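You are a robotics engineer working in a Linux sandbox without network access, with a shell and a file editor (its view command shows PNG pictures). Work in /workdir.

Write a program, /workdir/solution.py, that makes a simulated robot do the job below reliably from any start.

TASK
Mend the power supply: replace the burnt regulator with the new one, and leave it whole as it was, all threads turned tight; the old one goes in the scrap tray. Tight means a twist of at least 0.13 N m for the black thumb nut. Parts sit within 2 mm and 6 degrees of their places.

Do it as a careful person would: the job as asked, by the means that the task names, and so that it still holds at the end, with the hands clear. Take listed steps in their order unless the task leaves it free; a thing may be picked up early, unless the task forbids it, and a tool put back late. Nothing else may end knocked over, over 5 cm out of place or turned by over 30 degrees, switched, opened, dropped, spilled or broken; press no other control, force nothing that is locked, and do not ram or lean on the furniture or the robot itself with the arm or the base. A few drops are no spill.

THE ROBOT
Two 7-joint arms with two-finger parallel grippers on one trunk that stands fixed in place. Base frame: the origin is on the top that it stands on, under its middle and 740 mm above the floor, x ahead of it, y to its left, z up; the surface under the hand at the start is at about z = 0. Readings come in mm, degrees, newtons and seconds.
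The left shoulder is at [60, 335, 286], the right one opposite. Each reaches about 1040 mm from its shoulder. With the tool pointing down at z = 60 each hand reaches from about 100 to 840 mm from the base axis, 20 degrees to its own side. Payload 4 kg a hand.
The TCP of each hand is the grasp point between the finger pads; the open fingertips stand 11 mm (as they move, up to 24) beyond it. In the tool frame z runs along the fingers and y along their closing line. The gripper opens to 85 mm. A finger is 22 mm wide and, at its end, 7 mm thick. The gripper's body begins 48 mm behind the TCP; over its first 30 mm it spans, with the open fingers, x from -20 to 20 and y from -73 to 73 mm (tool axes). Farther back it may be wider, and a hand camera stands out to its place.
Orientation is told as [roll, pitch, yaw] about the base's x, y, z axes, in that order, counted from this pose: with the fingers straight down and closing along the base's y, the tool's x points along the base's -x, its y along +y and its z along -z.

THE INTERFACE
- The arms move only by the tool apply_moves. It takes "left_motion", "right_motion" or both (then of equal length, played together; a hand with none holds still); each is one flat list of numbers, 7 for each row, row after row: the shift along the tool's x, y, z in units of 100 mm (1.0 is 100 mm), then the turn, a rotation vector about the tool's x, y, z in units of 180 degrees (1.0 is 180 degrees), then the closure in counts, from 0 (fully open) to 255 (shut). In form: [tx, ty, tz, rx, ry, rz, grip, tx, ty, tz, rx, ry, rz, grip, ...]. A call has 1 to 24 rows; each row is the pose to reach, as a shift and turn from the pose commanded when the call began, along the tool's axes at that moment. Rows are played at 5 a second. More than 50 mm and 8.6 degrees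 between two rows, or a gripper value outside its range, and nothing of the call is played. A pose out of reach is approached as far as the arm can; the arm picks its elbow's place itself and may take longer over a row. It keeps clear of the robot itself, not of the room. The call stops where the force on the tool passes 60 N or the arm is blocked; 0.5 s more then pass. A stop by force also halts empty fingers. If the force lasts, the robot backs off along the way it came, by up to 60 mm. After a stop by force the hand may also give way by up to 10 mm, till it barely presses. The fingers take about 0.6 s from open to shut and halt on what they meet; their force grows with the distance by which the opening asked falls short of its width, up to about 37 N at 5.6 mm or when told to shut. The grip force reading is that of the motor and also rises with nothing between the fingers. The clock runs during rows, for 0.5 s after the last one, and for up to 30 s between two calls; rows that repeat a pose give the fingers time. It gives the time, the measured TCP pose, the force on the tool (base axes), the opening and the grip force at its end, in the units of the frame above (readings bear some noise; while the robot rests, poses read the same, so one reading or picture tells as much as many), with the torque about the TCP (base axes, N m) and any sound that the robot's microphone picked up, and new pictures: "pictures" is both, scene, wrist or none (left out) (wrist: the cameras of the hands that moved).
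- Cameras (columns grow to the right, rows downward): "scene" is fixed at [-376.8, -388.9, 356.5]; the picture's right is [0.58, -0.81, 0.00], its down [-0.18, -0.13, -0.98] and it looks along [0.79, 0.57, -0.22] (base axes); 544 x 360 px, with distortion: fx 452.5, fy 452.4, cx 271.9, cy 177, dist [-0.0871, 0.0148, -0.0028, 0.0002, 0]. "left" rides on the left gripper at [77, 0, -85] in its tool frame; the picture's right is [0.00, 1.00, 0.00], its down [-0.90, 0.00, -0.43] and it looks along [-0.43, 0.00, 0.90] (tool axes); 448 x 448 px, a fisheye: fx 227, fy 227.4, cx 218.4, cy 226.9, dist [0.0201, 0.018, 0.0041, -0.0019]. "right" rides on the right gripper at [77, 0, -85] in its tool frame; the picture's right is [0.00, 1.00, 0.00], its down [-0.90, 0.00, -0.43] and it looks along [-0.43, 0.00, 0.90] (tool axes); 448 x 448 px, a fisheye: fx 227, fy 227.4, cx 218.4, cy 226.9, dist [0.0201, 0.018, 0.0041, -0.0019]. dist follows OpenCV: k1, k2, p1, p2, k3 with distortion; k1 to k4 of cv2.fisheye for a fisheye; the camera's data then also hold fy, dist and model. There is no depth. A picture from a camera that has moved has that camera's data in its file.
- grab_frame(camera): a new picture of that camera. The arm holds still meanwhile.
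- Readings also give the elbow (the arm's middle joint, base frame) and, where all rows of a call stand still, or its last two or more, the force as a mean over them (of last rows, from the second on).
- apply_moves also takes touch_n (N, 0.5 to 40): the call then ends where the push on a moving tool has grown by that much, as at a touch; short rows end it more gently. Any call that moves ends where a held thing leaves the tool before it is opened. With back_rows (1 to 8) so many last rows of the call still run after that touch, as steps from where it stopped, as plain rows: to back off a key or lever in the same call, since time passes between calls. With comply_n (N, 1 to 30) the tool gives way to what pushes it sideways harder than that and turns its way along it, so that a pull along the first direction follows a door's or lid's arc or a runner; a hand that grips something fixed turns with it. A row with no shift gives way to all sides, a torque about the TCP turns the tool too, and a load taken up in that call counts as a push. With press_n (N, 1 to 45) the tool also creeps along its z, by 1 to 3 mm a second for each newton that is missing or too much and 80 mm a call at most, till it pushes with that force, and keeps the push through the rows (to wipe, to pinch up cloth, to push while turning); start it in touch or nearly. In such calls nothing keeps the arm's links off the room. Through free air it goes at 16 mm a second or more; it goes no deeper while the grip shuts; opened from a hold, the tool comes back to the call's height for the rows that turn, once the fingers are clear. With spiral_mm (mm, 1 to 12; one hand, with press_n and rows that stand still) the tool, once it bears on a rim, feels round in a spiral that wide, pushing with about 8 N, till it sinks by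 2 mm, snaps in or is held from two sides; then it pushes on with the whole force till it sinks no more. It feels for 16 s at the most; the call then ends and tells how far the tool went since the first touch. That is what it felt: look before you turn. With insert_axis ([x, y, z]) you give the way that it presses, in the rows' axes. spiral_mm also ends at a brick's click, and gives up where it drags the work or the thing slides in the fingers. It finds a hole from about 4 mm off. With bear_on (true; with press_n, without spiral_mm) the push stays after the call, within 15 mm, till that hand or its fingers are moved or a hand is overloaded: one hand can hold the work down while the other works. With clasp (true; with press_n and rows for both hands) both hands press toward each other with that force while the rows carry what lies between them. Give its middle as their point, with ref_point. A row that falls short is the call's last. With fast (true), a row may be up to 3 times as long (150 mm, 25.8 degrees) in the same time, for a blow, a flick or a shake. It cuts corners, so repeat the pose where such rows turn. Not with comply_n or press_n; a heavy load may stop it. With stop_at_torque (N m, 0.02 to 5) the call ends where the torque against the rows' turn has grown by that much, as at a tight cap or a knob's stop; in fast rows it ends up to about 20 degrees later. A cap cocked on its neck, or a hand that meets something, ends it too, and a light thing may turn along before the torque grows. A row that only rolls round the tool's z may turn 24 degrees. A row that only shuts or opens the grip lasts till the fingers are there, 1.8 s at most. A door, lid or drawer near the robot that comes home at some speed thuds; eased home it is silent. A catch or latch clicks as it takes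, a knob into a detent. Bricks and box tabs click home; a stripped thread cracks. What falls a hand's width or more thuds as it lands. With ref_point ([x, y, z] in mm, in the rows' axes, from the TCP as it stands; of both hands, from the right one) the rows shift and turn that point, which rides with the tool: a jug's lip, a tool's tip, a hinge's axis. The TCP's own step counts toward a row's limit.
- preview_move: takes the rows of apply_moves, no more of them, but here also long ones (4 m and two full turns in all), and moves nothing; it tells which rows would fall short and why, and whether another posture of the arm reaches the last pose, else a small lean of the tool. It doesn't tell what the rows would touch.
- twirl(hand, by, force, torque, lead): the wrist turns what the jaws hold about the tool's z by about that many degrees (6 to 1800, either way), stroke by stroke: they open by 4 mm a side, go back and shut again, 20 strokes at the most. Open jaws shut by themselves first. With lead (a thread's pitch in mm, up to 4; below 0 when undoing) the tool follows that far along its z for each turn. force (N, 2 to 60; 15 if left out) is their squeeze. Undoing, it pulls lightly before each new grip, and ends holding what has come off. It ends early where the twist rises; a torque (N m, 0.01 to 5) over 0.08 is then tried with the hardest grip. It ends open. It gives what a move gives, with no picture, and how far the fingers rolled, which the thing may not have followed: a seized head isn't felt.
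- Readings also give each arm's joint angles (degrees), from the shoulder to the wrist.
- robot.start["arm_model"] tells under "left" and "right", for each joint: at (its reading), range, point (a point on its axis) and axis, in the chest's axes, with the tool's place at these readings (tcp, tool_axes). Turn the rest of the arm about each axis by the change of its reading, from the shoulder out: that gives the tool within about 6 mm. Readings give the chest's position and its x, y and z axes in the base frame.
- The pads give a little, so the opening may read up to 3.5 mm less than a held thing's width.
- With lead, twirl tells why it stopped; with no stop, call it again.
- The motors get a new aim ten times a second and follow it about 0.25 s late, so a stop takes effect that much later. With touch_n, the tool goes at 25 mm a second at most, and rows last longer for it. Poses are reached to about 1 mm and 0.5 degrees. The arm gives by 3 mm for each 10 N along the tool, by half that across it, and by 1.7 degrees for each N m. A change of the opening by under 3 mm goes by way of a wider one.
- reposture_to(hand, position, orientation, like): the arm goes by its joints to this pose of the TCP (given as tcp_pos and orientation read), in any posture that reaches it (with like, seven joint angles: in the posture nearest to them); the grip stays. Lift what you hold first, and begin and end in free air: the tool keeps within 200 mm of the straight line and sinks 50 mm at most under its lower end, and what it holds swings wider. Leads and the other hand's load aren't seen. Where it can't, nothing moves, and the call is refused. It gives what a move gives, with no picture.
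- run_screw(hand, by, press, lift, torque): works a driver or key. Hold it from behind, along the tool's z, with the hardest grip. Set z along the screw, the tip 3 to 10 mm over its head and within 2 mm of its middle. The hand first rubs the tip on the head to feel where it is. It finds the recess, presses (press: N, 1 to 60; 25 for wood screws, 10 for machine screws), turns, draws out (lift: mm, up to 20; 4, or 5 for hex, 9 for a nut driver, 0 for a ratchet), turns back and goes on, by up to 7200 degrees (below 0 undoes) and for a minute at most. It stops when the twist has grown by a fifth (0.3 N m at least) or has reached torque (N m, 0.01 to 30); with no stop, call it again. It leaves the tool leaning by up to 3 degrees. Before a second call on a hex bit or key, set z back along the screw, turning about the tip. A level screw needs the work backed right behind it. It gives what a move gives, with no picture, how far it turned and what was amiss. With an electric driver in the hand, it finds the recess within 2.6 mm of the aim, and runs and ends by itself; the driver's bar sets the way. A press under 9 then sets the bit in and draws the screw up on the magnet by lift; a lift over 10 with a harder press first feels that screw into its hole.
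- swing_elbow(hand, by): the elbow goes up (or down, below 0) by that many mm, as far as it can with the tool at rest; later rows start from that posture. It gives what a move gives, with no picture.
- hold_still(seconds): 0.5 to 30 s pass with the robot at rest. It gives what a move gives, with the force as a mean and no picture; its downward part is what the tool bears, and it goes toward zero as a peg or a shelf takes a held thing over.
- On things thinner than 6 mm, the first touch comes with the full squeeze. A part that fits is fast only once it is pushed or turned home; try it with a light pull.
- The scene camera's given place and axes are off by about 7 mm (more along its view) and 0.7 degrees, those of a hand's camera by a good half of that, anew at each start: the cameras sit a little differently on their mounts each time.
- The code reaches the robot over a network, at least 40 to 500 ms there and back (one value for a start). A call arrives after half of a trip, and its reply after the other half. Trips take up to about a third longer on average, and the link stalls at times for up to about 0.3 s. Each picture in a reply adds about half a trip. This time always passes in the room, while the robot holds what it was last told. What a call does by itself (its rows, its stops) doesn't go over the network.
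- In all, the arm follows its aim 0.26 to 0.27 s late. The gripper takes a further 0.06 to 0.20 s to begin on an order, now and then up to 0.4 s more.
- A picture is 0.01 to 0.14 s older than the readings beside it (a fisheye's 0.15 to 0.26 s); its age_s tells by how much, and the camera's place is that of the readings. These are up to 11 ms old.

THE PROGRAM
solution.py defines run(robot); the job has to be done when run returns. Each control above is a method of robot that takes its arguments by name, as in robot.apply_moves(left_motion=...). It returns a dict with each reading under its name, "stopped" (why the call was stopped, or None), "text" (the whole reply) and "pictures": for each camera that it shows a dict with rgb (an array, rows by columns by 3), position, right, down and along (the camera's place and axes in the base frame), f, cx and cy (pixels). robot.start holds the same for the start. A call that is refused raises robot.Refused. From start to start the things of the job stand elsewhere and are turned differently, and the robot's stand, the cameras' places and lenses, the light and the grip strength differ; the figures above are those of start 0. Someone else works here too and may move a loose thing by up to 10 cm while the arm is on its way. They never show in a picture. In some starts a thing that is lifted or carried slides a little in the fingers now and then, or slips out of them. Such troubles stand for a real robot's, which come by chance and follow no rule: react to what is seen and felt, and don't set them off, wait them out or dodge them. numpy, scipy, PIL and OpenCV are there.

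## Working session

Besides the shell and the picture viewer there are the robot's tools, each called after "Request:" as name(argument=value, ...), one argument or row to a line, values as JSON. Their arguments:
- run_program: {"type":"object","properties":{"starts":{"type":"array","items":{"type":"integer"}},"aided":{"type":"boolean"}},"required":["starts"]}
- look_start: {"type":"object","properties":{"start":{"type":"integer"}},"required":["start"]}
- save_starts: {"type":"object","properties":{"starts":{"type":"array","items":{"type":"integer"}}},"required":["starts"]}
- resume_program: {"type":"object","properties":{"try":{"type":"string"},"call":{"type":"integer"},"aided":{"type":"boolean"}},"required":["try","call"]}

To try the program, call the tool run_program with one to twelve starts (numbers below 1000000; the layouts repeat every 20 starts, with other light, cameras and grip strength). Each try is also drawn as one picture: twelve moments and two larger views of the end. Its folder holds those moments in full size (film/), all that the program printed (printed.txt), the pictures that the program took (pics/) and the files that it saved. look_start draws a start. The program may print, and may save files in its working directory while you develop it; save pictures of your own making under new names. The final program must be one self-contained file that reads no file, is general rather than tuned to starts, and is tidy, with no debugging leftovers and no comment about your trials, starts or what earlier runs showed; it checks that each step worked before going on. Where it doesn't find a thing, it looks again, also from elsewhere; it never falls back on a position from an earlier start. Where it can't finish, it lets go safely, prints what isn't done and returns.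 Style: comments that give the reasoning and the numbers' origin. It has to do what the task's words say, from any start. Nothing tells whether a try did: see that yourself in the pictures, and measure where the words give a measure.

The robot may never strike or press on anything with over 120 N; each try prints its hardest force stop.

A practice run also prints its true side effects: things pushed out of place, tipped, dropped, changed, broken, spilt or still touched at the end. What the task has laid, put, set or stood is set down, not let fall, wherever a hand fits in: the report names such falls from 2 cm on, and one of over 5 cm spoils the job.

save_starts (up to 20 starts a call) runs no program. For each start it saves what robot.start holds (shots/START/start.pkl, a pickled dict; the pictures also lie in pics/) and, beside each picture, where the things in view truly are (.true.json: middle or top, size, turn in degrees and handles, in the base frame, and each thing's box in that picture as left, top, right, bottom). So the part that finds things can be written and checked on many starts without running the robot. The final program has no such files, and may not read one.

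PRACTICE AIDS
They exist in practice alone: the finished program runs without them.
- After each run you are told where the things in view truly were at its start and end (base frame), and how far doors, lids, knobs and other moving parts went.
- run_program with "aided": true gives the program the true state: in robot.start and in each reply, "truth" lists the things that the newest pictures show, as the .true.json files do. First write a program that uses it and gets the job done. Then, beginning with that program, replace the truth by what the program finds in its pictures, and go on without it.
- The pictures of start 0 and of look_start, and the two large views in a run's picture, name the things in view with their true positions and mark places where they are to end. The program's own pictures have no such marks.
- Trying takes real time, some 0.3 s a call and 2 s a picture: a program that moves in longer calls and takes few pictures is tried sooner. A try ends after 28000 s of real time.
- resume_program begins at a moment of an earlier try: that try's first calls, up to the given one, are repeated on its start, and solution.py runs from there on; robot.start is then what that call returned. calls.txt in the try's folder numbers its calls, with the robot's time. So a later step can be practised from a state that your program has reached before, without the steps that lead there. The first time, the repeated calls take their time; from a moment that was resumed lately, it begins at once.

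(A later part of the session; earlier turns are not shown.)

View /workdir/pics/m_scene_0.png

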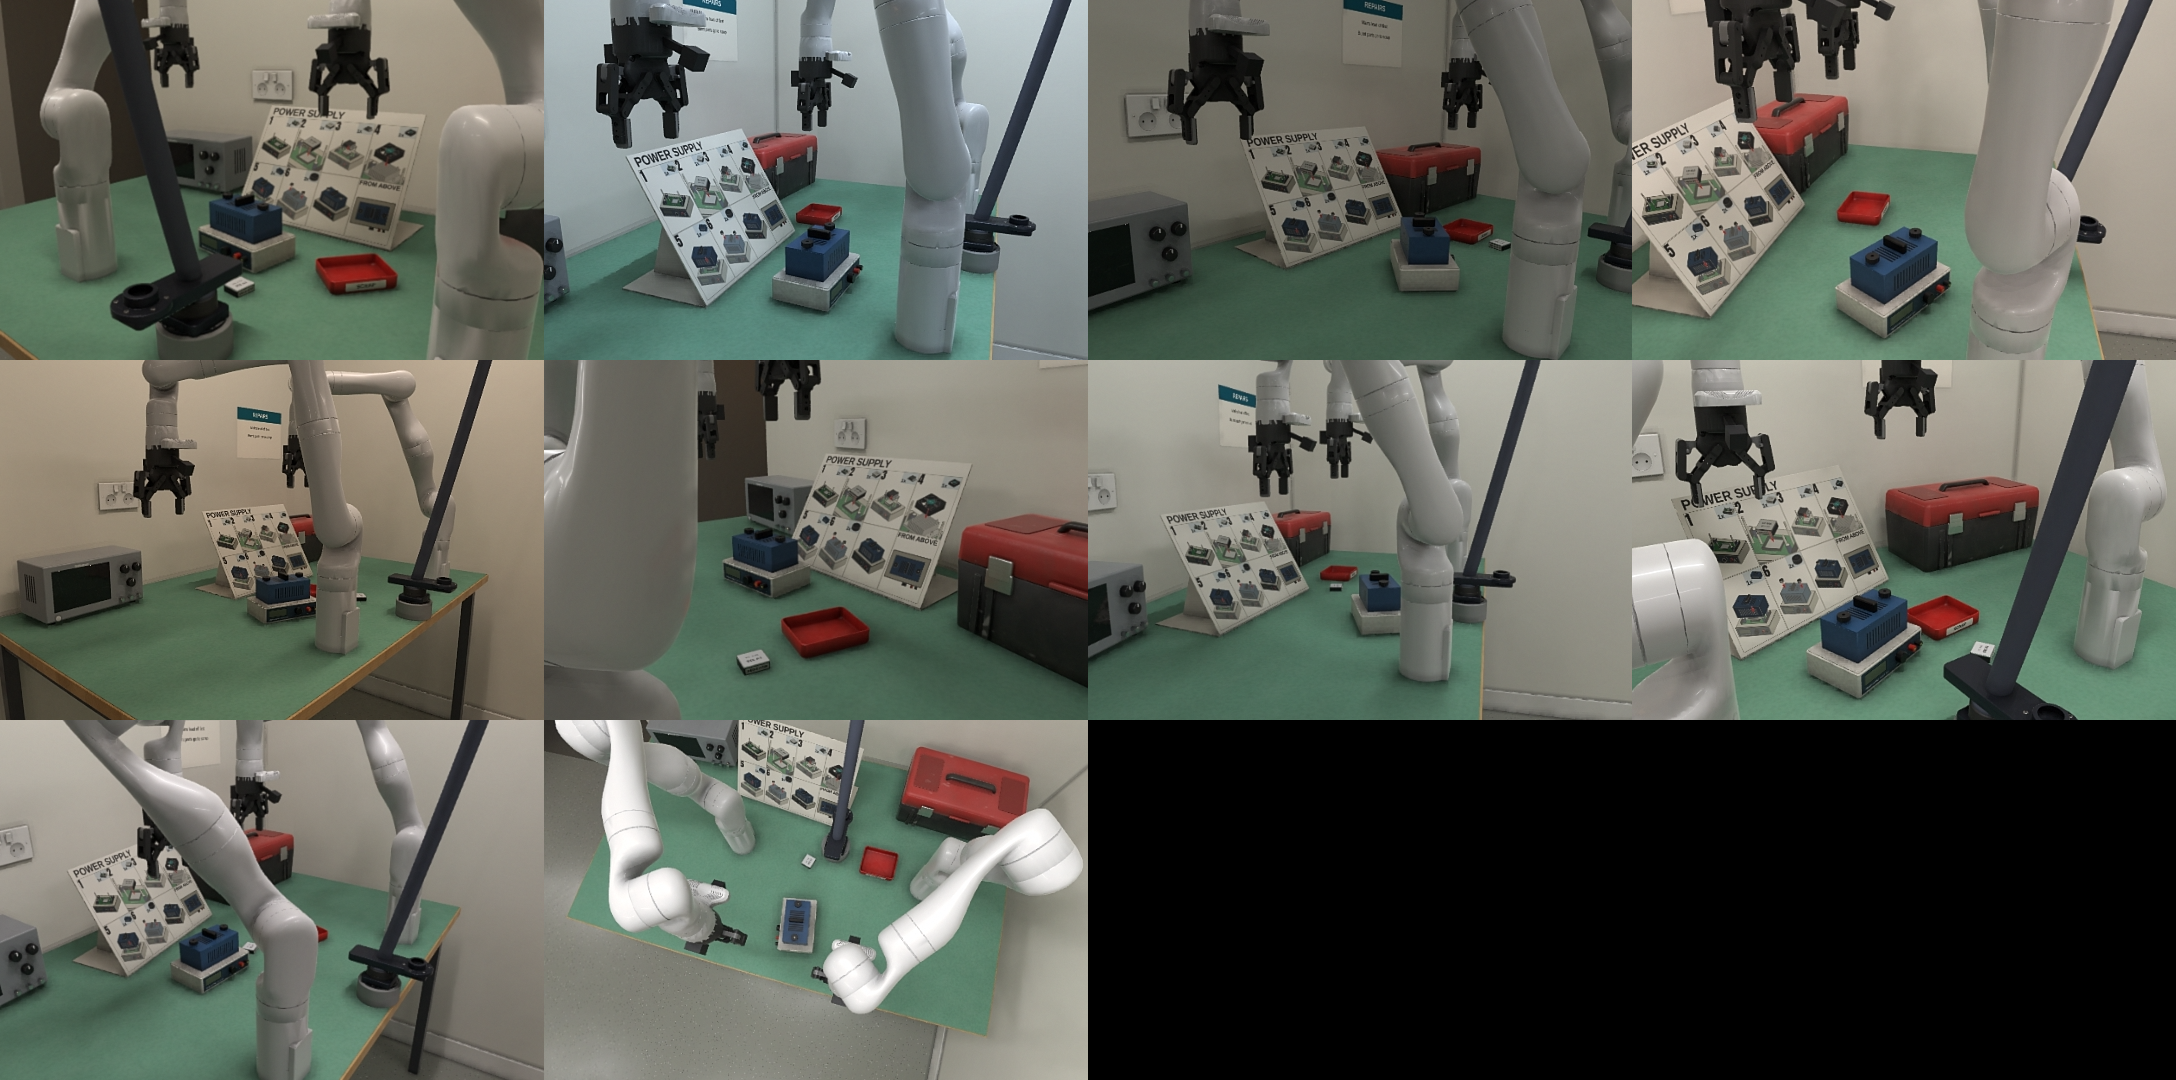

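View /workdir/pics/m_right_0.png

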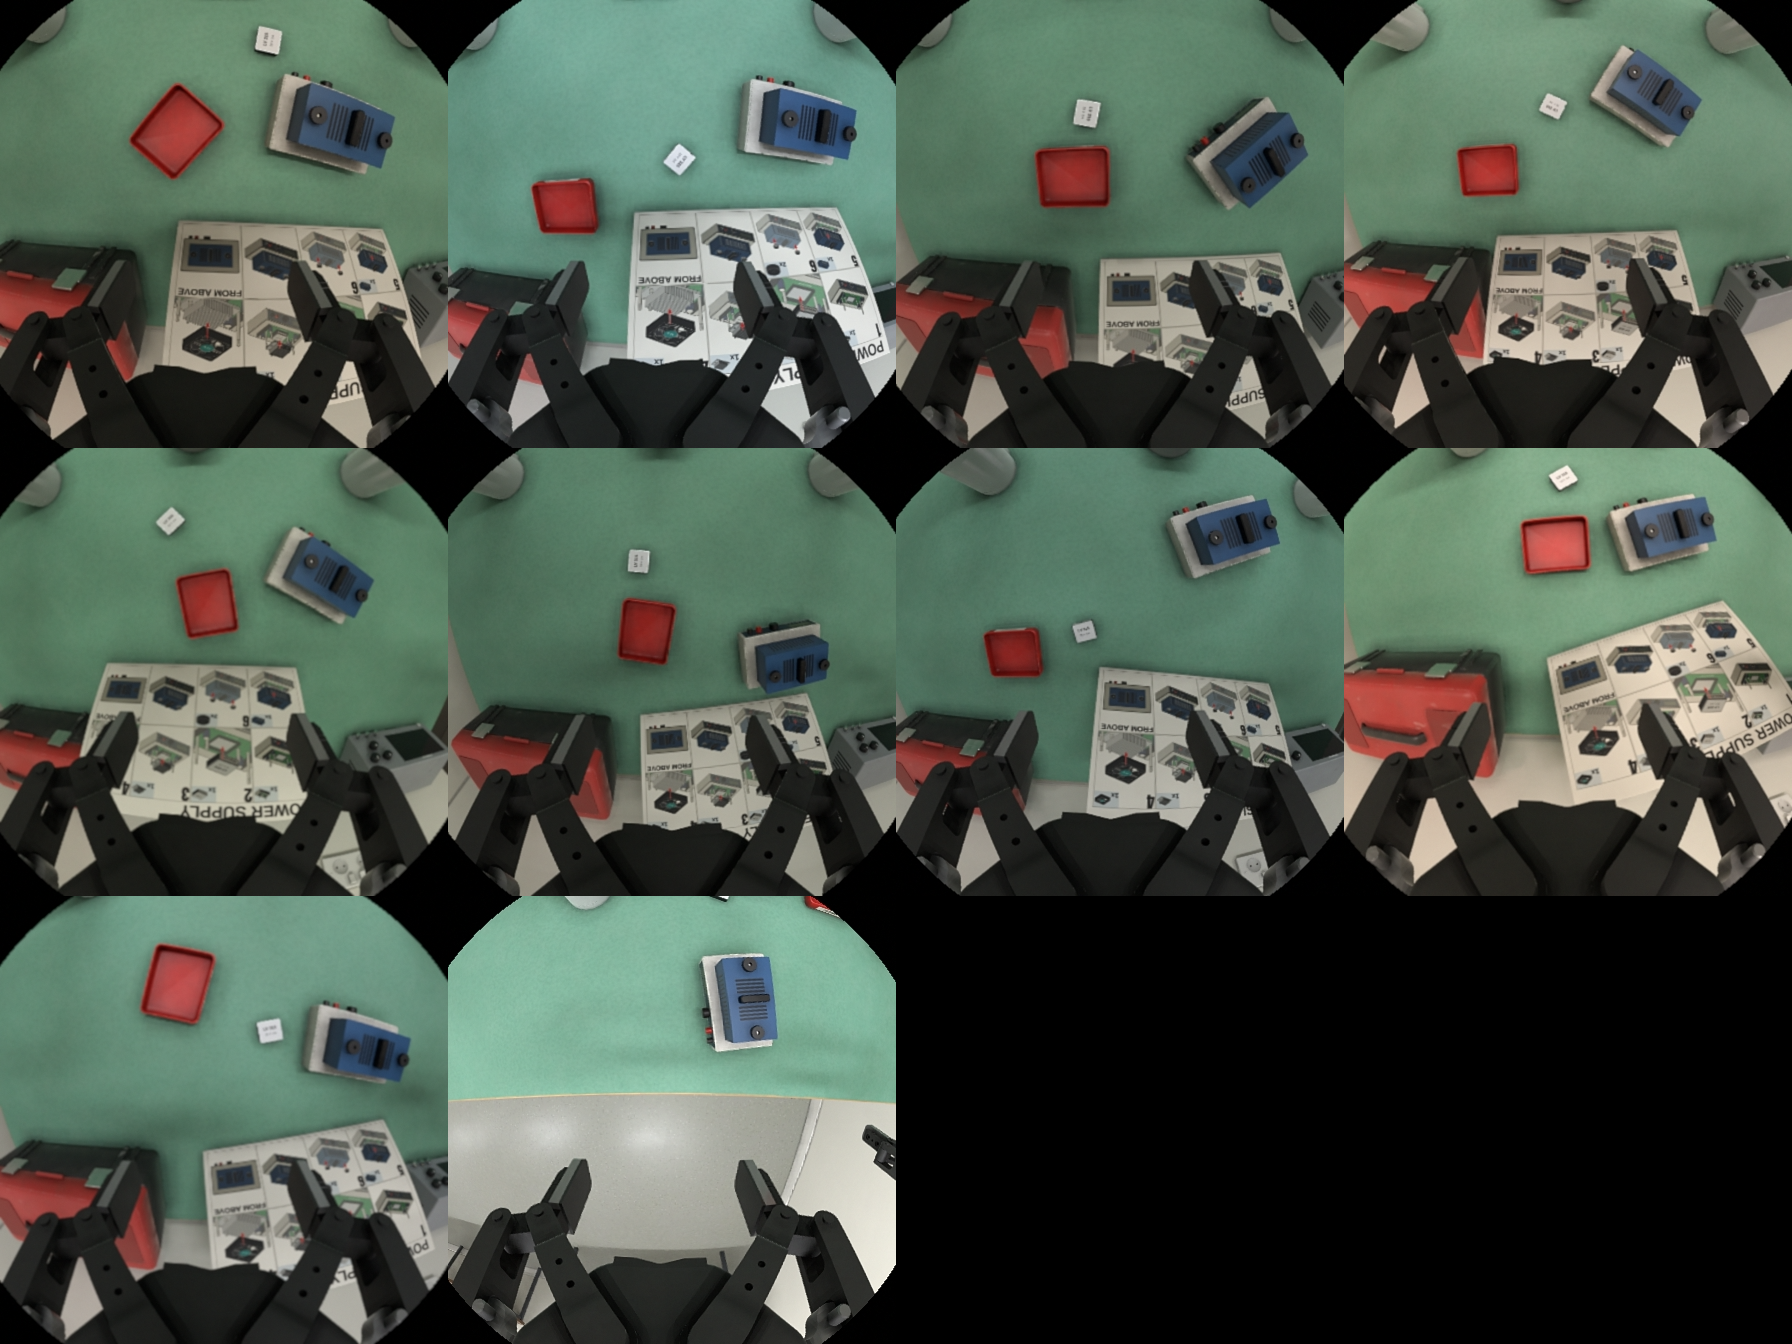

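View /workdir/pics/m_scene_1.png

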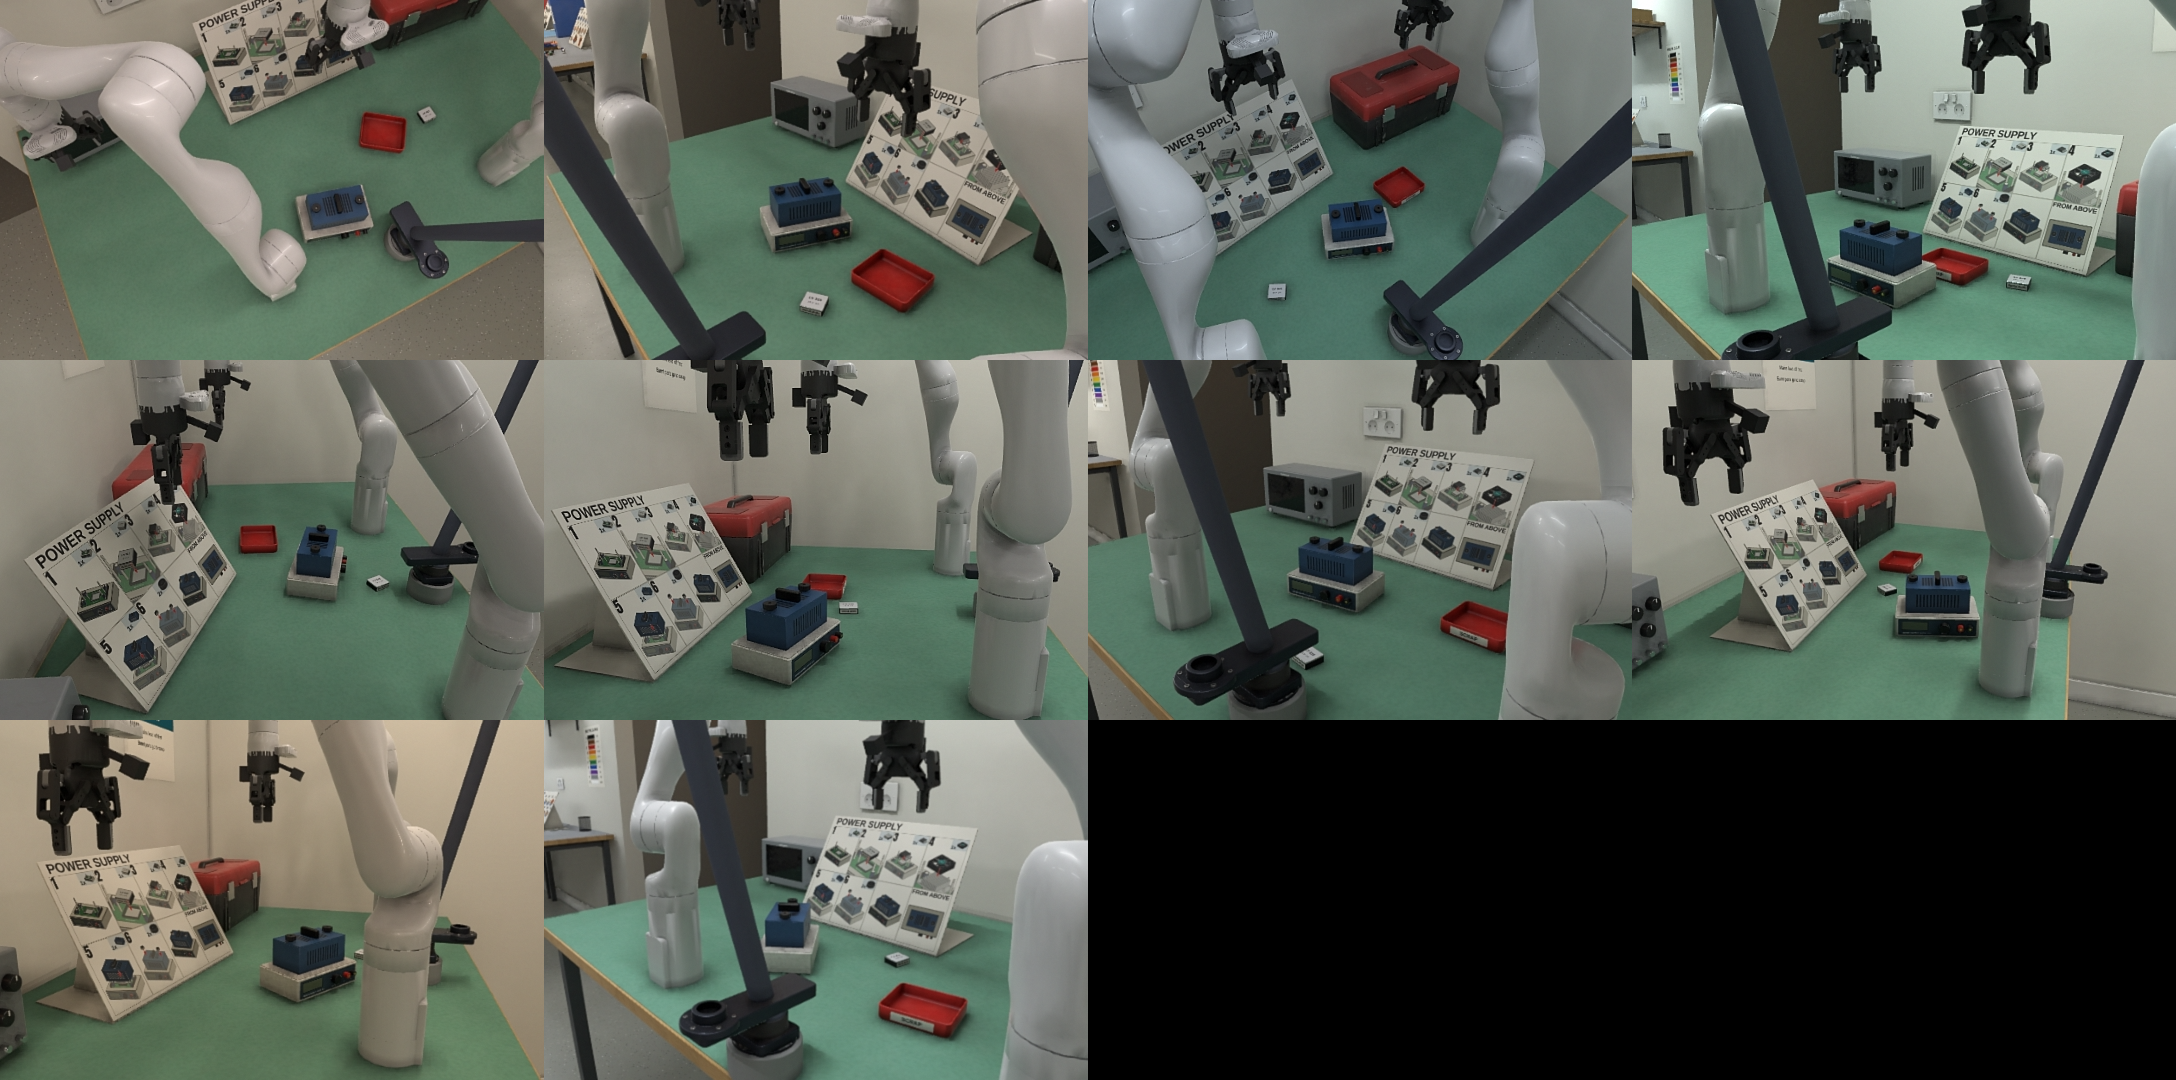

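Request:
look_start(
  start=9,
)

```text
t: 0.0
left_tcp_pos: [445.0, 115.0, 270.8]
left_orientation: [0.0, 0.0, 0.0]
left_ft_force: [-1.0, -0.9, 0.3]
left_torque: [0.02, -0.02, 0.01]
left_finger_gap: 85.3
left_finger_force: 0.1
left_joint angles: [7.9, 23.0, -30.8, 88.0, 12.2, 72.4, 139.6]
left_elbow: [219.4, 317.7, 672.2]
right_tcp_pos: [422.1, -182.6, 361.7]
right_orientation: [0.1, -0.1, 0.0]
right_ft_force: [-0.7, -0.6, -0.7]
right_torque: [-0.01, -0.04, -0.01]
right_finger_gap: 85.1
right_finger_force: 0.0
right_joint angles: [-18.9, 18.1, -56.8, 83.2, 15.1, 86.7, 142.6]
right_elbow: [177.0, -380.5, 688.8]
chest position: [0.1, -0.1, 285.8]
chest axes: [[1.0, 0.0, 0.0], [0.0, 1.0, 0.0], [0.0, 0.0, 1.0]]
pictures: runs/003_start9/pics/000_scene.png, runs/003_start9/pics/000_right.png, runs/003_start9/pics/000_left.png
```

View /workdir/runs/003_start9/pics/000_scene.png

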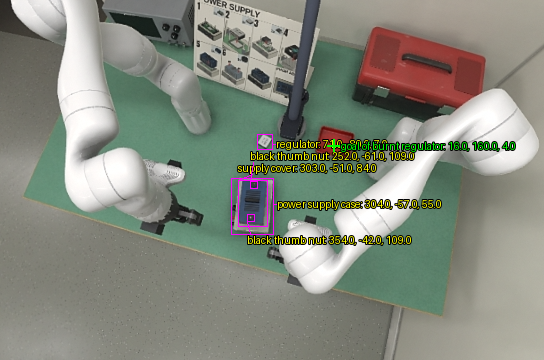

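```bash
cd /workdir; python3 -c "
import json
for c in ('scene','right','left'):
    print(c, open(f'shots/9/pics/000_{c}.json').read())
    for t in json.load(open(f'shots/9/pics/000_{c}.true.json'))['things']: print('  ',t)
for s in range(20):
    a=json.load(open(f'shots/{s}/pics/000_right.json')); b=json.load(open(f'shots/{s}/pics/000_left.json')); c=json.load(open(f'shots/{s}/pics/000_scene.json'))
    print(s,a['f'],a['cx'],a['cy'],a['dist'],b['f'],b['cx'],b['cy'],c['position'],c['f'])
"

```

```text
scene {"position": [469.4, 59.8, 1086.2], "right": [-0.263, 0.9648, 0.0], "down": [0.9313, 0.2539, -0.2611], "along": [-0.2519, -0.0687, -0.9653], "f": 328.1, "cx": 271.9, "cy": 177.0, "fy": 328.0, "dist": [-0.0871, 0.0148, -0.0028, 0.0002, 0], "model": "radial", "age_s": 0.027}
   {'name': 'power supply case', 'centre': [304.0, -57.0, 55.0], 'size': [172.0, 124.0, 110.0], 'yaw': 10.0, 'tilt': 0, 'foot_top_z': [0.0, 110.0], 'box': [231, 178, 273, 234]}
   {'name': 'regulator', 'centre': [71.0, -80.0, 7.0], 'size': [40.0, 36.0, 14.0], 'yaw': -17.0, 'tilt': 0, 'foot_top_z': [0.0, 14.0], 'box': [257, 134, 272, 149]}
   {'name': 'supply cover', 'centre': [303.0, -51.0, 84.0], 'size': [132.0, 76.0, 72.0], 'yaw': 10.0, 'tilt': 0, 'foot_top_z': [48.0, 120.0], 'box': [238, 180, 267, 226]}
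   {'name': 'black thumb nut', 'centre': [252.0, -61.0, 109.0], 'size': [22.0, 22.0, 12.0], 'yaw': 10.0, 'tilt': 0, 'foot_top_z': [103.0, 115.0], 'box': [250, 181, 257, 188]}
   {'name': 'black thumb nut', 'centre': [354.0, -42.0, 109.0], 'size': [22.0, 22.0, 12.0], 'yaw': 10.0, 'tilt': 0, 'foot_top_z': [103.0, 115.0], 'box': [247, 214, 254, 221]}
   {'name': 'scrap tray', 'top': [16.0, 160.0, 4.0], 'size': [114.0, 94.0], 'yaw': 90.0}
right {"position": [346.0, -182.3, 447.6], "right": [0.0013, 1.0, 0.0005], "down": [0.9025, -0.0014, 0.4306], "along": [0.4306, -0.0001, -0.9025], "f": 227.0, "cx": 218.4, "cy": 226.9, "fy": 227.4, "dist": [0.0201, 0.018, 0.0041, -0.0019], "model": "fisheye", "age_s": 0.212}
   {'name': 'power supply case', 'centre': [304.0, -57.0, 55.0], 'size': [172.0, 124.0, 110.0], 'yaw': 10.0, 'tilt': 0, 'foot_top_z': [0.0, 110.0], 'box': [250, 50, 331, 160]}
   {'name': 'regulator', 'centre': [71.0, -80.0, 7.0], 'size': [40.0, 36.0, 14.0], 'yaw': -17.0, 'tilt': 0, 'foot_top_z': [0.0, 14.0], 'box': [257, -20, 290, 8]}
   {'name': 'supply cover', 'centre': [303.0, -51.0, 84.0], 'size': [132.0, 76.0, 72.0], 'yaw': 10.0, 'tilt': 0, 'foot_top_z': [48.0, 120.0], 'box': [265, 54, 336, 151]}
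   {'name': 'black thumb nut', 'centre': [252.0, -61.0, 109.0], 'size': [22.0, 22.0, 12.0], 'yaw': 10.0, 'tilt': 0, 'foot_top_z': [103.0, 115.0], 'box': [292, 60, 310, 77]}
   {'name': 'black thumb nut', 'centre': [354.0, -42.0, 109.0], 'size': [22.0, 22.0, 12.0], 'yaw': 10.0, 'tilt': 0, 'foot_top_z': [103.0, 115.0], 'box': [301, 128, 318, 144]}
   {'name': 'scrap tray', 'top': [16.0, 160.0, 4.0], 'size': [114.0, 94.0], 'yaw': 90.0}
left {"position": [368.4, 115.1, 355.4], "right": [0.0008, 1.0, 0.0], "down": [0.903, -0.0007, 0.4297], "along": [0.4297, -0.0004, -0.903], "f": 227.0, "cx": 218.4, "cy": 226.9, "fy": 227.4, "dist": [0.0201, 0.018, 0.0041, -0.0019], "model": "fisheye", "age_s": 0.248}
   {'name': 'power supply case', 'centre': [304.0, -57.0, 55.0], 'size': [172.0, 124.0, 110.0], 'yaw': 10.0, 'tilt': 0, 'foot_top_z': [0.0, 110.0], 'box': [74, 9, 170, 155]}
   {'name': 'regulator', 'centre': [71.0, -80.0, 7.0], 'size': [40.0, 36.0, 14.0], 'yaw': -17.0, 'tilt': 0, 'foot_top_z': [0.0, 14.0], 'box': [85, -32, 106, -22]}
   {'name': 'supply cover', 'centre': [303.0, -51.0, 84.0], 'size': [132.0, 76.0, 72.0], 'yaw': 10.0, 'tilt': 0, 'foot_top_z': [48.0, 120.0], 'box': [11, 4, 151, 153]}
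   {'name': 'black thumb nut', 'centre': [252.0, -61.0, 109.0], 'size': [22.0, 22.0, 12.0], 'yaw': 10.0, 'tilt': 0, 'foot_top_z': [103.0, 115.0], 'box': [47, 23, 78, 53]}
   {'name': 'black thumb nut', 'centre': [354.0, -42.0, 109.0], 'size': [22.0, 22.0, 12.0], 'yaw': 10.0, 'tilt': 0, 'foot_top_z': [103.0, 115.0], 'box': [67, 109, 91, 134]}
   {'name': 'scrap tray', 'top': [16.0, 160.0, 4.0], 'size': [114.0, 94.0], 'yaw': 90.0}
0 227.0 218.4 226.9 [0.0201, 0.018, 0.0041, -0.0019] 227.0 218.4 226.9 [-376.8, -388.9, 356.5] 452.5
1 227.0 218.4 226.9 [0.0201, 0.018, 0.0041, -0.0019] 227.0 218.4 226.9 [-17.9, 994.4, 399.1] 452.5
2 227.0 218.4 226.9 [0.0201, 0.018, 0.0041, -0.0019] 227.0 218.4 226.9 [-141.8, 955.1, 372.2] 452.5
3 227.0 218.4 226.9 [0.0201, 0.018, 0.0041, -0.0019] 227.0 218.4 226.9 [90.2, 767.7, 507.0] 452.5
4 227.0 218.4 226.9 [0.0201, 0.018, 0.0041, -0.0019] 227.0 218.4 226.9 [-447.7, 1201.7, 401.9] 452.5
5 227.0 218.4 226.9 [0.0201, 0.018, 0.0041, -0.0019] 227.0 218.4 226.9 [66.4, -525.8, 340.8] 411.0
6 227.0 218.4 226.9 [0.0201, 0.018, 0.0041, -0.0019] 227.0 218.4 226.9 [-34.0, 1115.2, 370.8] 452.5
7 227.0 218.4 226.9 [0.0201, 0.018, 0.0041, -0.0019] 227.0 218.4 226.9 [-320.9, 348.9, 445.7] 452.5
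8 227.0 218.4 226.9 [0.0201, 0.018, 0.0041, -0.0019] 227.0 218.4 226.9 [-287.8, 898.1, 618.8] 452.5
9 227.0 218.4 226.9 [0.0201, 0.018, 0.0041, -0.0019] 227.0 218.4 226.9 [469.4, 59.8, 1086.2] 328.1
10 227.0 218.4 226.9 [0.0201, 0.018, 0.0041, -0.0019] 227.0 218.4 226.9 [-60.8, 389.4, 1094.1] 438.1
11 227.0 218.4 226.9 [0.0201, 0.018, 0.0041, -0.0019] 227.0 218.4 226.9 [-123.0, -347.6, 512.5] 413.3
12 227.0 218.4 226.9 [0.0201, 0.018, 0.0041, -0.0019] 227.0 218.4 226.9 [-187.8, 299.0, 831.9] 387.8
13 227.0 218.4 226.9 [0.0201, 0.018, 0.0041, -0.0019] 227.0 218.4 226.9 [-258.7, -367.0, 341.6] 452.5
14 227.0 218.4 226.9 [0.0201, 0.018, 0.0041, -0.0019] 227.0 218.4 226.9 [399.7, 722.7, 535.0] 407.8
15 227.0 218.4 226.9 [0.0201, 0.018, 0.0041, -0.0019] 227.0 218.4 226.9 [222.2, 928.8, 365.1] 452.5
16 227.0 218.4 226.9 [0.0201, 0.018, 0.0041, -0.0019] 227.0 218.4 226.9 [-278.1, -405.2, 405.4] 446.2
17 227.0 218.4 226.9 [0.0201, 0.018, 0.0041, -0.0019] 227.0 218.4 226.9 [-10.3, 1027.4, 460.5] 452.5
18 227.0 218.4 226.9 [0.0201, 0.018, 0.0041, -0.0019] 227.0 218.4 226.9 [79.5, 964.2, 347.2] 452.5
19 227.0 218.4 226.9 [0.0201, 0.018, 0.0041, -0.0019] 227.0 218.4 226.9 [-334.6, -414.0, 374.9] 452.5
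```

```bash
mkdir -p /workdir/dev; cd /workdir; cat > dev/lib0.py <<'EOF'
import numpy as np, cv2, json, pickle
from scipy.spatial.transform import Rotation as Rot
R0 = np.diag([-1.0, 1.0, -1.0])
def rpy2R(o): return Rot.from_euler('xyz', o, degrees=True).as_matrix() @ R0
def R2rpy(R): return Rot.from_matrix(R @ R0).as_euler('xyz', degrees=True)
def down(yaw, pitch=0): 
    return Rot.from_euler('z', yaw, degrees=True).as_matrix() @ Rot.from_euler('y', pitch, degrees=True).as_matrix() @ R0
class Arm:
    def __init__(s, robot, side):
        s.r, s.side = robot, side
        s.last = robot.start
        s.grip = int(round(np.clip((85-robot.start[side+'_finger_gap'])/85*255,0,255)))
        if s.grip<4: s.grip=0
        s.sync()
    def sync(s):
        s.p = np.array(s.last[s.side+'_tcp_pos'], float); s.R = rpy2R(s.last[s.side+'_orientation'])
    def get(s,k): return s.last[s.side+'_'+k]
    def show(s,tag=''):
        print(tag, 't',s.last['t'],'p',s.get('tcp_pos'),'o',s.get('orientation'),'F',s.get('ft_force'),'T',s.get('torque'),'gap',s.get('finger_gap'),'gf',s.get('finger_force'),'stop',s.last['stopped'])
    def go(s, p=None, R=None, grip=None, step=30, rstep=8, hold=0, pictures='none', **kw):
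        p = s.p if p is None else np.array(p, float); R = s.R if R is None else R
        if grip is not None: s.grip = grip
        while True:
            d = s.R.T @ (p - s.p); w = Rot.from_matrix(s.R.T @ R).as_rotvec(degrees=True)
            n = max(1, int(np.ceil(max(np.linalg.norm(d)/step, np.linalg.norm(w)/rstep))))
            m = min(n, 24-hold); rows=[]
            for i in list(range(1, m+1))+([m]*hold if m==n else []):
                rows += list(d*i/n/100)+list(w*i/n/180)+[s.grip]
            s.last = s.r.apply_moves(**{s.side+'_motion':[float(x) for x in rows]}, pictures=pictures if m==n else 'none', **kw)
            if s.last['stopped'] or kw:
                s.sync(); return s.last
            s.p = s.p + s.R @ d*m/n; s.R = s.R @ Rot.from_rotvec(w*m/n, degrees=True).as_matrix()
            if m == n: return s.last
    def snap(s):
        r = s.r.grab_frame(camera=s.side)
        return r['pictures'][s.side]
    def look(s, target, dist, R):
        cam = np.array([77,0,-85.]); along=np.array([-0.43,0,0.9028])
        s.go(np.array(target)-R@(cam+dist*along), R, hold=1)
        return s.snap()
EOF
cat > dev/e1.py <<'EOF'
def run(robot):
    a = Arm(robot,'right')
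    r=a.go(a.p+[0,0,20]); print(r['text']); print(r.keys())
    # leaflet: leaning plane
    for y in (-20,80,170):
        for (x,z) in ((590,180),(520,70)):
            pic=a.look([x,y,z],190,down(0,-30)); a.show()
    a.go([330,50,330],down(0))
    a.look([290,148,110],170,down(0)); a.show()
    a.go([330,50,250],down(0))
    a.look([160,57,14],150,down(0,15)); a.show()
    r=robot.grab_frame(camera='right'); print(r['text']); print(r.keys())
EOF
cat dev/lib0.py dev/e1.py > solution.py
```

```text
(no output)
```

Request:
run_program(
  starts=[0],
  aided=true,
)

```text
start 0: the program ran to its end; ended at 22 s after 20 calls; force stops 0; side effects: none; picture: runs/004_start0/film.png
truly, at the start (base frame, mm): power supply case middle [285.0, 149.0, 55.0], turned -100.0 degrees; regulator middle [160.0, 57.0, 7.0], turned 171.0 degrees; supply cover middle [290.0, 148.0, 84.0], turned -100.0 degrees; black thumb nut middle [299.0, 199.0, 109.0], turned -100.0 degrees; black thumb nut middle [282.0, 96.0, 109.0], turned -100.0 degrees; scrap tray top [307.0, -84.0, 4.0], turned -44.0 degrees; oscilloscope scale knob middle [574.0, 531.0, 115.0], turned to 0.0 degrees (shut 0.0, open 270.0); oscilloscope time knob middle [576.0, 489.0, 115.0], turned to 0.0 degrees (shut 0.0, open 270.0); oscilloscope level knob middle [575.0, 511.0, 72.0], turned to 0.0 degrees (shut 0.0, open 270.0); scrap tray middle [307.0, -84.0, 13.0], turned -44.0 degrees; fifth socket switch middle [756.0, 435.0, 337.0], turned to -7.0 degrees (shut -7.0, open 7.0); power supply leaflet middle [565.0, 116.0, 133.0], turned -93.0 degrees; sixth socket switch middle [756.0, 405.0, 337.0], turned to 7.0 degrees (shut -7.0, open 7.0); oscilloscope middle [644.0, 620.0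, 80.0], turned -87.0 degrees; oscilloscope power button middle [569.0, 741.0, 19.0], slid to -0.0 (shut 0.0, open 2.0); tool box lid middle [613.0, -380.0, 167.0], turned to -0.0 degrees (shut 0.0, open 105.0)
truly, at the end (base frame, mm): power supply case middle [285.0, 149.0, 55.0], turned -100.0 degrees; regulator middle [160.0, 57.0, 7.0], turned 171.0 degrees; supply cover middle [290.0, 148.0, 84.0], turned -100.0 degrees; black thumb nut middle [299.0, 199.0, 109.0], turned -100.0 degrees; black thumb nut middle [282.0, 96.0, 109.0], turned -100.0 degrees; scrap tray top [307.0, -84.0, 4.0], turned -44.0 degrees; scrap tray middle [307.0, -84.0, 13.0], turned -44.0 degrees; oscilloscope scale knob middle [574.0, 531.0, 115.0], turned to 0.0 degrees (shut 0.0, open 270.0); oscilloscope time knob middle [576.0, 489.0, 115.0], turned to 0.0 degrees (shut 0.0, open 270.0); oscilloscope level knob middle [575.0, 511.0, 72.0], turned to 0.0 degrees (shut 0.0, open 270.0); oscilloscope middle [644.0, 620.0, 80.0], turned -87.0 degrees; power supply leaflet middle [565.0, 116.0, 133.0], turned -93.0 degrees
truly, parts that move: oscilloscope scale knob turns from 0 (shut) to 270 (open) degrees: 0 at the start, 0 to 0 on the way, 0 at the end; oscilloscope time knob turns from 0 (shut) to 270 (open) degrees: 0 at the start, 0 to 0 on the way, 0 at the end; oscilloscope level knob turns from 0 (shut) to 270 (open) degrees: 0 at the start, 0 to 0 on the way, 0 at the end; fifth socket switch turns from -7 (shut) to 7 (open) degrees: -7 at the start, -7 to -7 on the way, -7 at the end; sixth socket switch turns from -7 (shut) to 7 (open) degrees: 7 at the start, 7 to 7 on the way, 7 at the end; oscilloscope power button slides from 0 (shut) to 2 (open) mm: -0 at the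 start, -0 to -0 on the way, -0 at the end; tool box lid turns from 0 (shut) to 105 (open) degrees: -0 at the start, -0 to -0 on the way, -0 at the end
t: 0.8
left_tcp_pos: [468.1, 515.1, 325.3]
left_orientation: [0.0, 0.0, 0.0]
left_ft_force: [0.6, 0.2, 0.0]
left_torque: [0.01, 0.0, 0.01]
left_finger_gap: 85.4
left_finger_force: 0.0
left_joint angles: [4.6, 21.9, 43.7, 81.0, -15.0, 83.0, -141.1]
left_elbow: [222.2, 325.6, 672.9]
right_tcp_pos: [375.2, -23.5, 306.6]
right_orientation: [0.0, -0.1, 0.0]
right_ft_force: [0.6, -0.5, -0.4]
right_torque: [-0.03, 0.01, -0.02]
right_finger_gap: 85.2
right_finger_force: 0.0
right_joint angles: [41.7, 18.5, -3.2, 84.2, 1.0, 77.3, 135.0]
right_elbow: [162.0, -247.2, 684.9]
right joints allow a turn about the tool's z of: [360.0, -50.0]
chest position: [-0.0, -0.2, 285.8]
chest axes: [[1.0, 0.0, 0.0], [0.0, 1.0, 0.0], [0.0, 0.0, 1.0]]
dict_keys(['stopped', 'text', 't', 'left_tcp_pos', 'left_orientation', 'left_ft_force', 'left_torque', 'left_finger_gap', 'left_finger_force', 'left_joint angles', 'left_elbow', 'right_tcp_pos', 'right_orientation', 'right_ft_force', 'right_torque', 'right_finger_gap', 'right_finger_force', 'right_joint angles', 'right_elbow', "right joints allow a turn about the tool's z of", 'chest position', 'chest axes', 'truth', 'pictures'])
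 t 2.8 p [544.5, -19.4, 253.0] o [0.0, -29.9, 0.0] F [0.1, 0.5, -0.3] T [0.01, -0.02, 0.0] gap 85.2 gf 0.1 stop None
 t 4.8 p [474.7, -19.1, 141.7] o [0.0, -30.1, 0.0] F [-0.4, -0.4, 0.4] T [0.04, 0.01, 0.0] gap 85.2 gf 0.0 stop None
 t 7.0 p [541.2, 79.2, 251.9] o [0.0, -30.0, 0.0] F [-0.2, -0.5, -0.5] T [0.02, 0.04, 0.0] gap 85.2 gf 0.0 stop None
 t 8.9 p [470.2, 80.9, 142.8] o [0.1, -30.1, 0.0] F [-0.4, -0.1, -0.2] T [0.01, -0.01, 0.01] gap 85.2 gf 0.0 stop None
 t 11.1 p [543.1, 169.5, 252.5] o [0.0, -30.0, 0.0] F [0.7, -1.3, 0.0] T [-0.02, 0.01, 0.0] gap 85.2 gf 0.0 stop None
 t 13.0 p [472.7, 167.3, 143.8] o [0.1, -30.1, 0.0] F [0.4, -0.2, -0.3] T [0.01, 0.02, -0.01] gap 85.2 gf 0.0 stop None
 t 17.9 p [293.7, 146.1, 176.6] o [-0.1, 0.1, 0.2] F [0.0, -0.8, -0.3] T [-0.01, -0.01, -0.01] gap 85.2 gf 0.0 stop None
 t 22.1 p [186.2, 56.7, 59.3] o [-0.2, 15.1, 0.0] F [0.2, -0.5, -0.8] T [-0.01, -0.01, 0.0] gap 85.2 gf 0.1 stop None
taken
dict_keys(['stopped', 'text', 'taken', 'truth', 'pictures'])
```

```bash
cd /workdir; ls runs/004_start0 runs/004_start0/pics; cat runs/004_start0/calls.txt | cut -c1-200; python3 - <<'EOF'
import cv2,glob,numpy as np
fs=sorted(glob.glob('runs/004_start0/pics/*right.png'))
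print(fs)
ims=[cv2.rotate(cv2.resize(cv2.imread(f),None,fx=1.5,fy=1.5,interpolation=cv2.INTER_CUBIC),cv2.ROTATE_180) for f in fs[1:7]]
cv2.imwrite('pics/a.png',np.vstack([np.hstack([ims[4],ims[2],ims[0]]),np.hstack([ims[5],ims[3],ims[1]])]))
EOF
```

```text
runs/004_start0:
calls.txt
film
film.png
pics
printed.txt
solution.py

runs/004_start0/pics:
000_left.json
000_left.png
000_right.json
000_right.png
000_scene.json
000_scene.png
003_right.json
003_right.png
005_right.json
005_right.png
008_right.json
008_right.png
010_right.json
010_right.png
012_right.json
012_right.png
015_right.json
015_right.png
018_right.json
018_right.png
022_right.json
022_right.png
023_right.json
023_right.png
1 0.8 s apply_moves
2 2.8 s apply_moves
3 2.9 s grab_frame
4 4.8 s apply_moves
5 4.9 s grab_frame
6 7.0 s apply_moves
7 7.0 s grab_frame
8 8.9 s apply_moves
9 9.0 s grab_frame
10 11.1 s apply_moves
11 11.2 s grab_frame
12 13.0 s apply_moves
13 13.1 s grab_frame
14 15.7 s apply_moves
15 17.9 s apply_moves
16 18.0 s grab_frame
17 19.7 s apply_moves
18 22.1 s apply_moves
19 22.2 s grab_frame
20 22.3 s grab_frame
['runs/004_start0/pics/000_right.png', 'runs/004_start0/pics/003_right.png', 'runs/004_start0/pics/005_right.png', 'runs/004_start0/pics/008_right.png', 'runs/004_start0/pics/010_right.png', 'runs/004_start0/pics/012_right.png', 'runs/004_start0/pics/015_right.png', 'runs/004_start0/pics/018_right.png', 'runs/004_start0/pics/022_right.png', 'runs/004_start0/pics/023_right.png']
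```

View /workdir/pics/a.png

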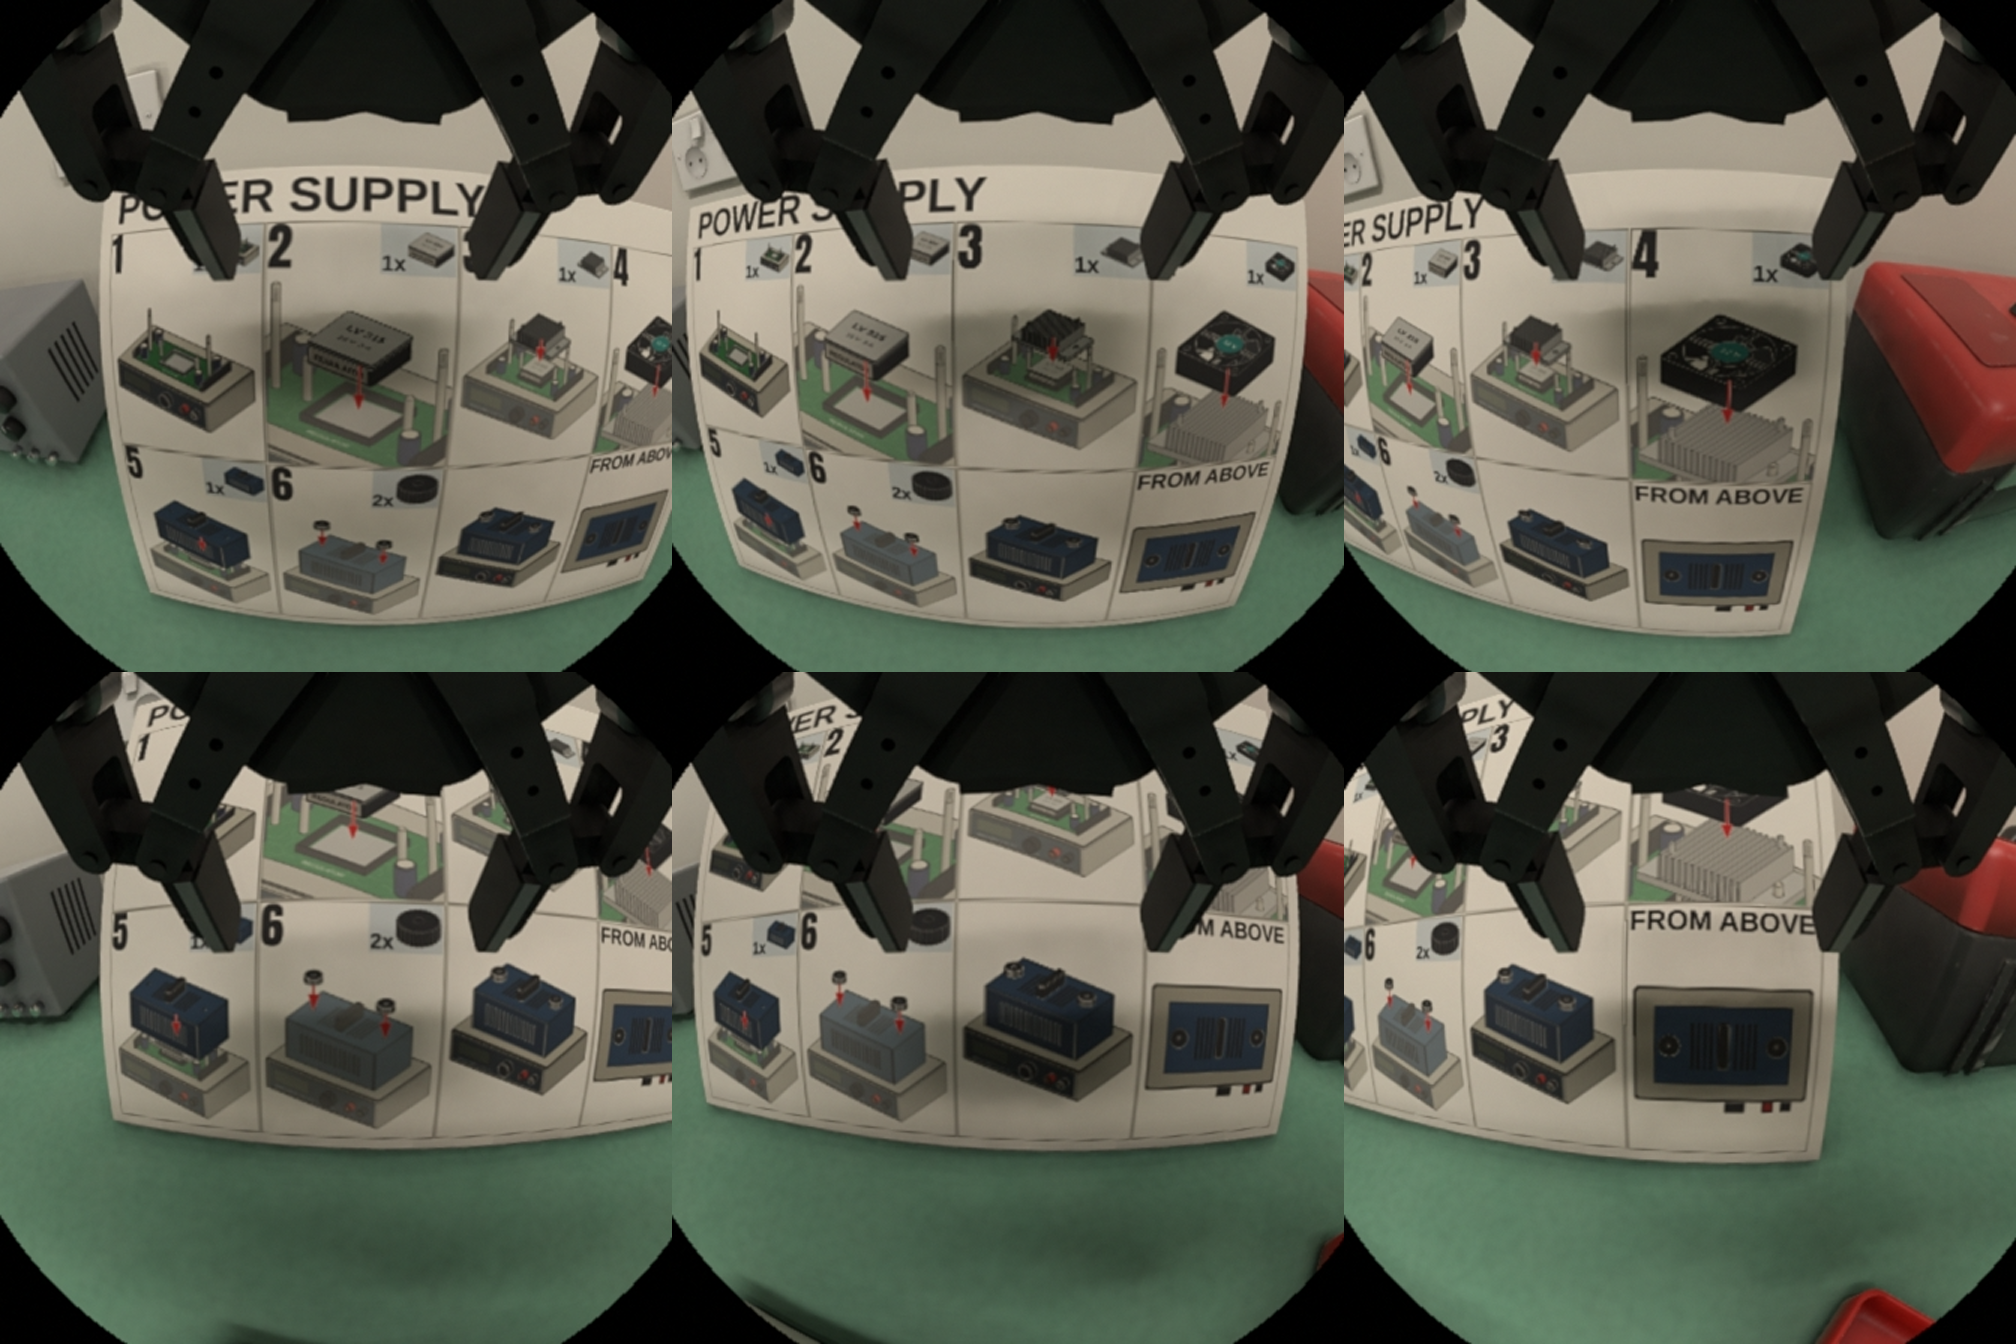

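```bash
cd /workdir; cat > dev/mont.py <<'EOF'
import cv2,sys,numpy as np
# usage: mont.py out scale cols files...   (file may be path@x0,y0,x1,y1)
out,sc,cols=sys.argv[1],float(sys.argv[2]),int(sys.argv[3])
ims=[]
for f in sys.argv[4:]:
    c=None
    if '@' in f: f,c=f.split('@'); c=[int(v) for v in c.split(',')]
    im=cv2.imread(f)
    if c: im=im[c[1]:c[3],c[0]:c[2]]
    im=cv2.resize(im,None,fx=sc,fy=sc,interpolation=cv2.INTER_CUBIC if sc>1 else cv2.INTER_AREA)
    cv2.putText(im,f.split('/')[-1][:-4],(3,12),0,0.4,(0,255,255),1)
    ims.append(im)
H=max(i.shape[0] for i in ims);W=max(i.shape[1] for i in ims)
ims=[np.pad(i,((0,H-i.shape[0]),(0,W-i.shape[1]),(0,0))) for i in ims]
while len(ims)%cols: ims.append(np.zeros_like(ims[0]))
cv2.imwrite(out,np.vstack([np.hstack(ims[i:i+cols]) for i in range(0,len(ims),cols)]))
EOF
python3 dev/mont.py pics/a.png 2 2 runs/004_start0/pics/018_right.png runs/004_start0/pics/022_right.png
```

```text
(no output)
```

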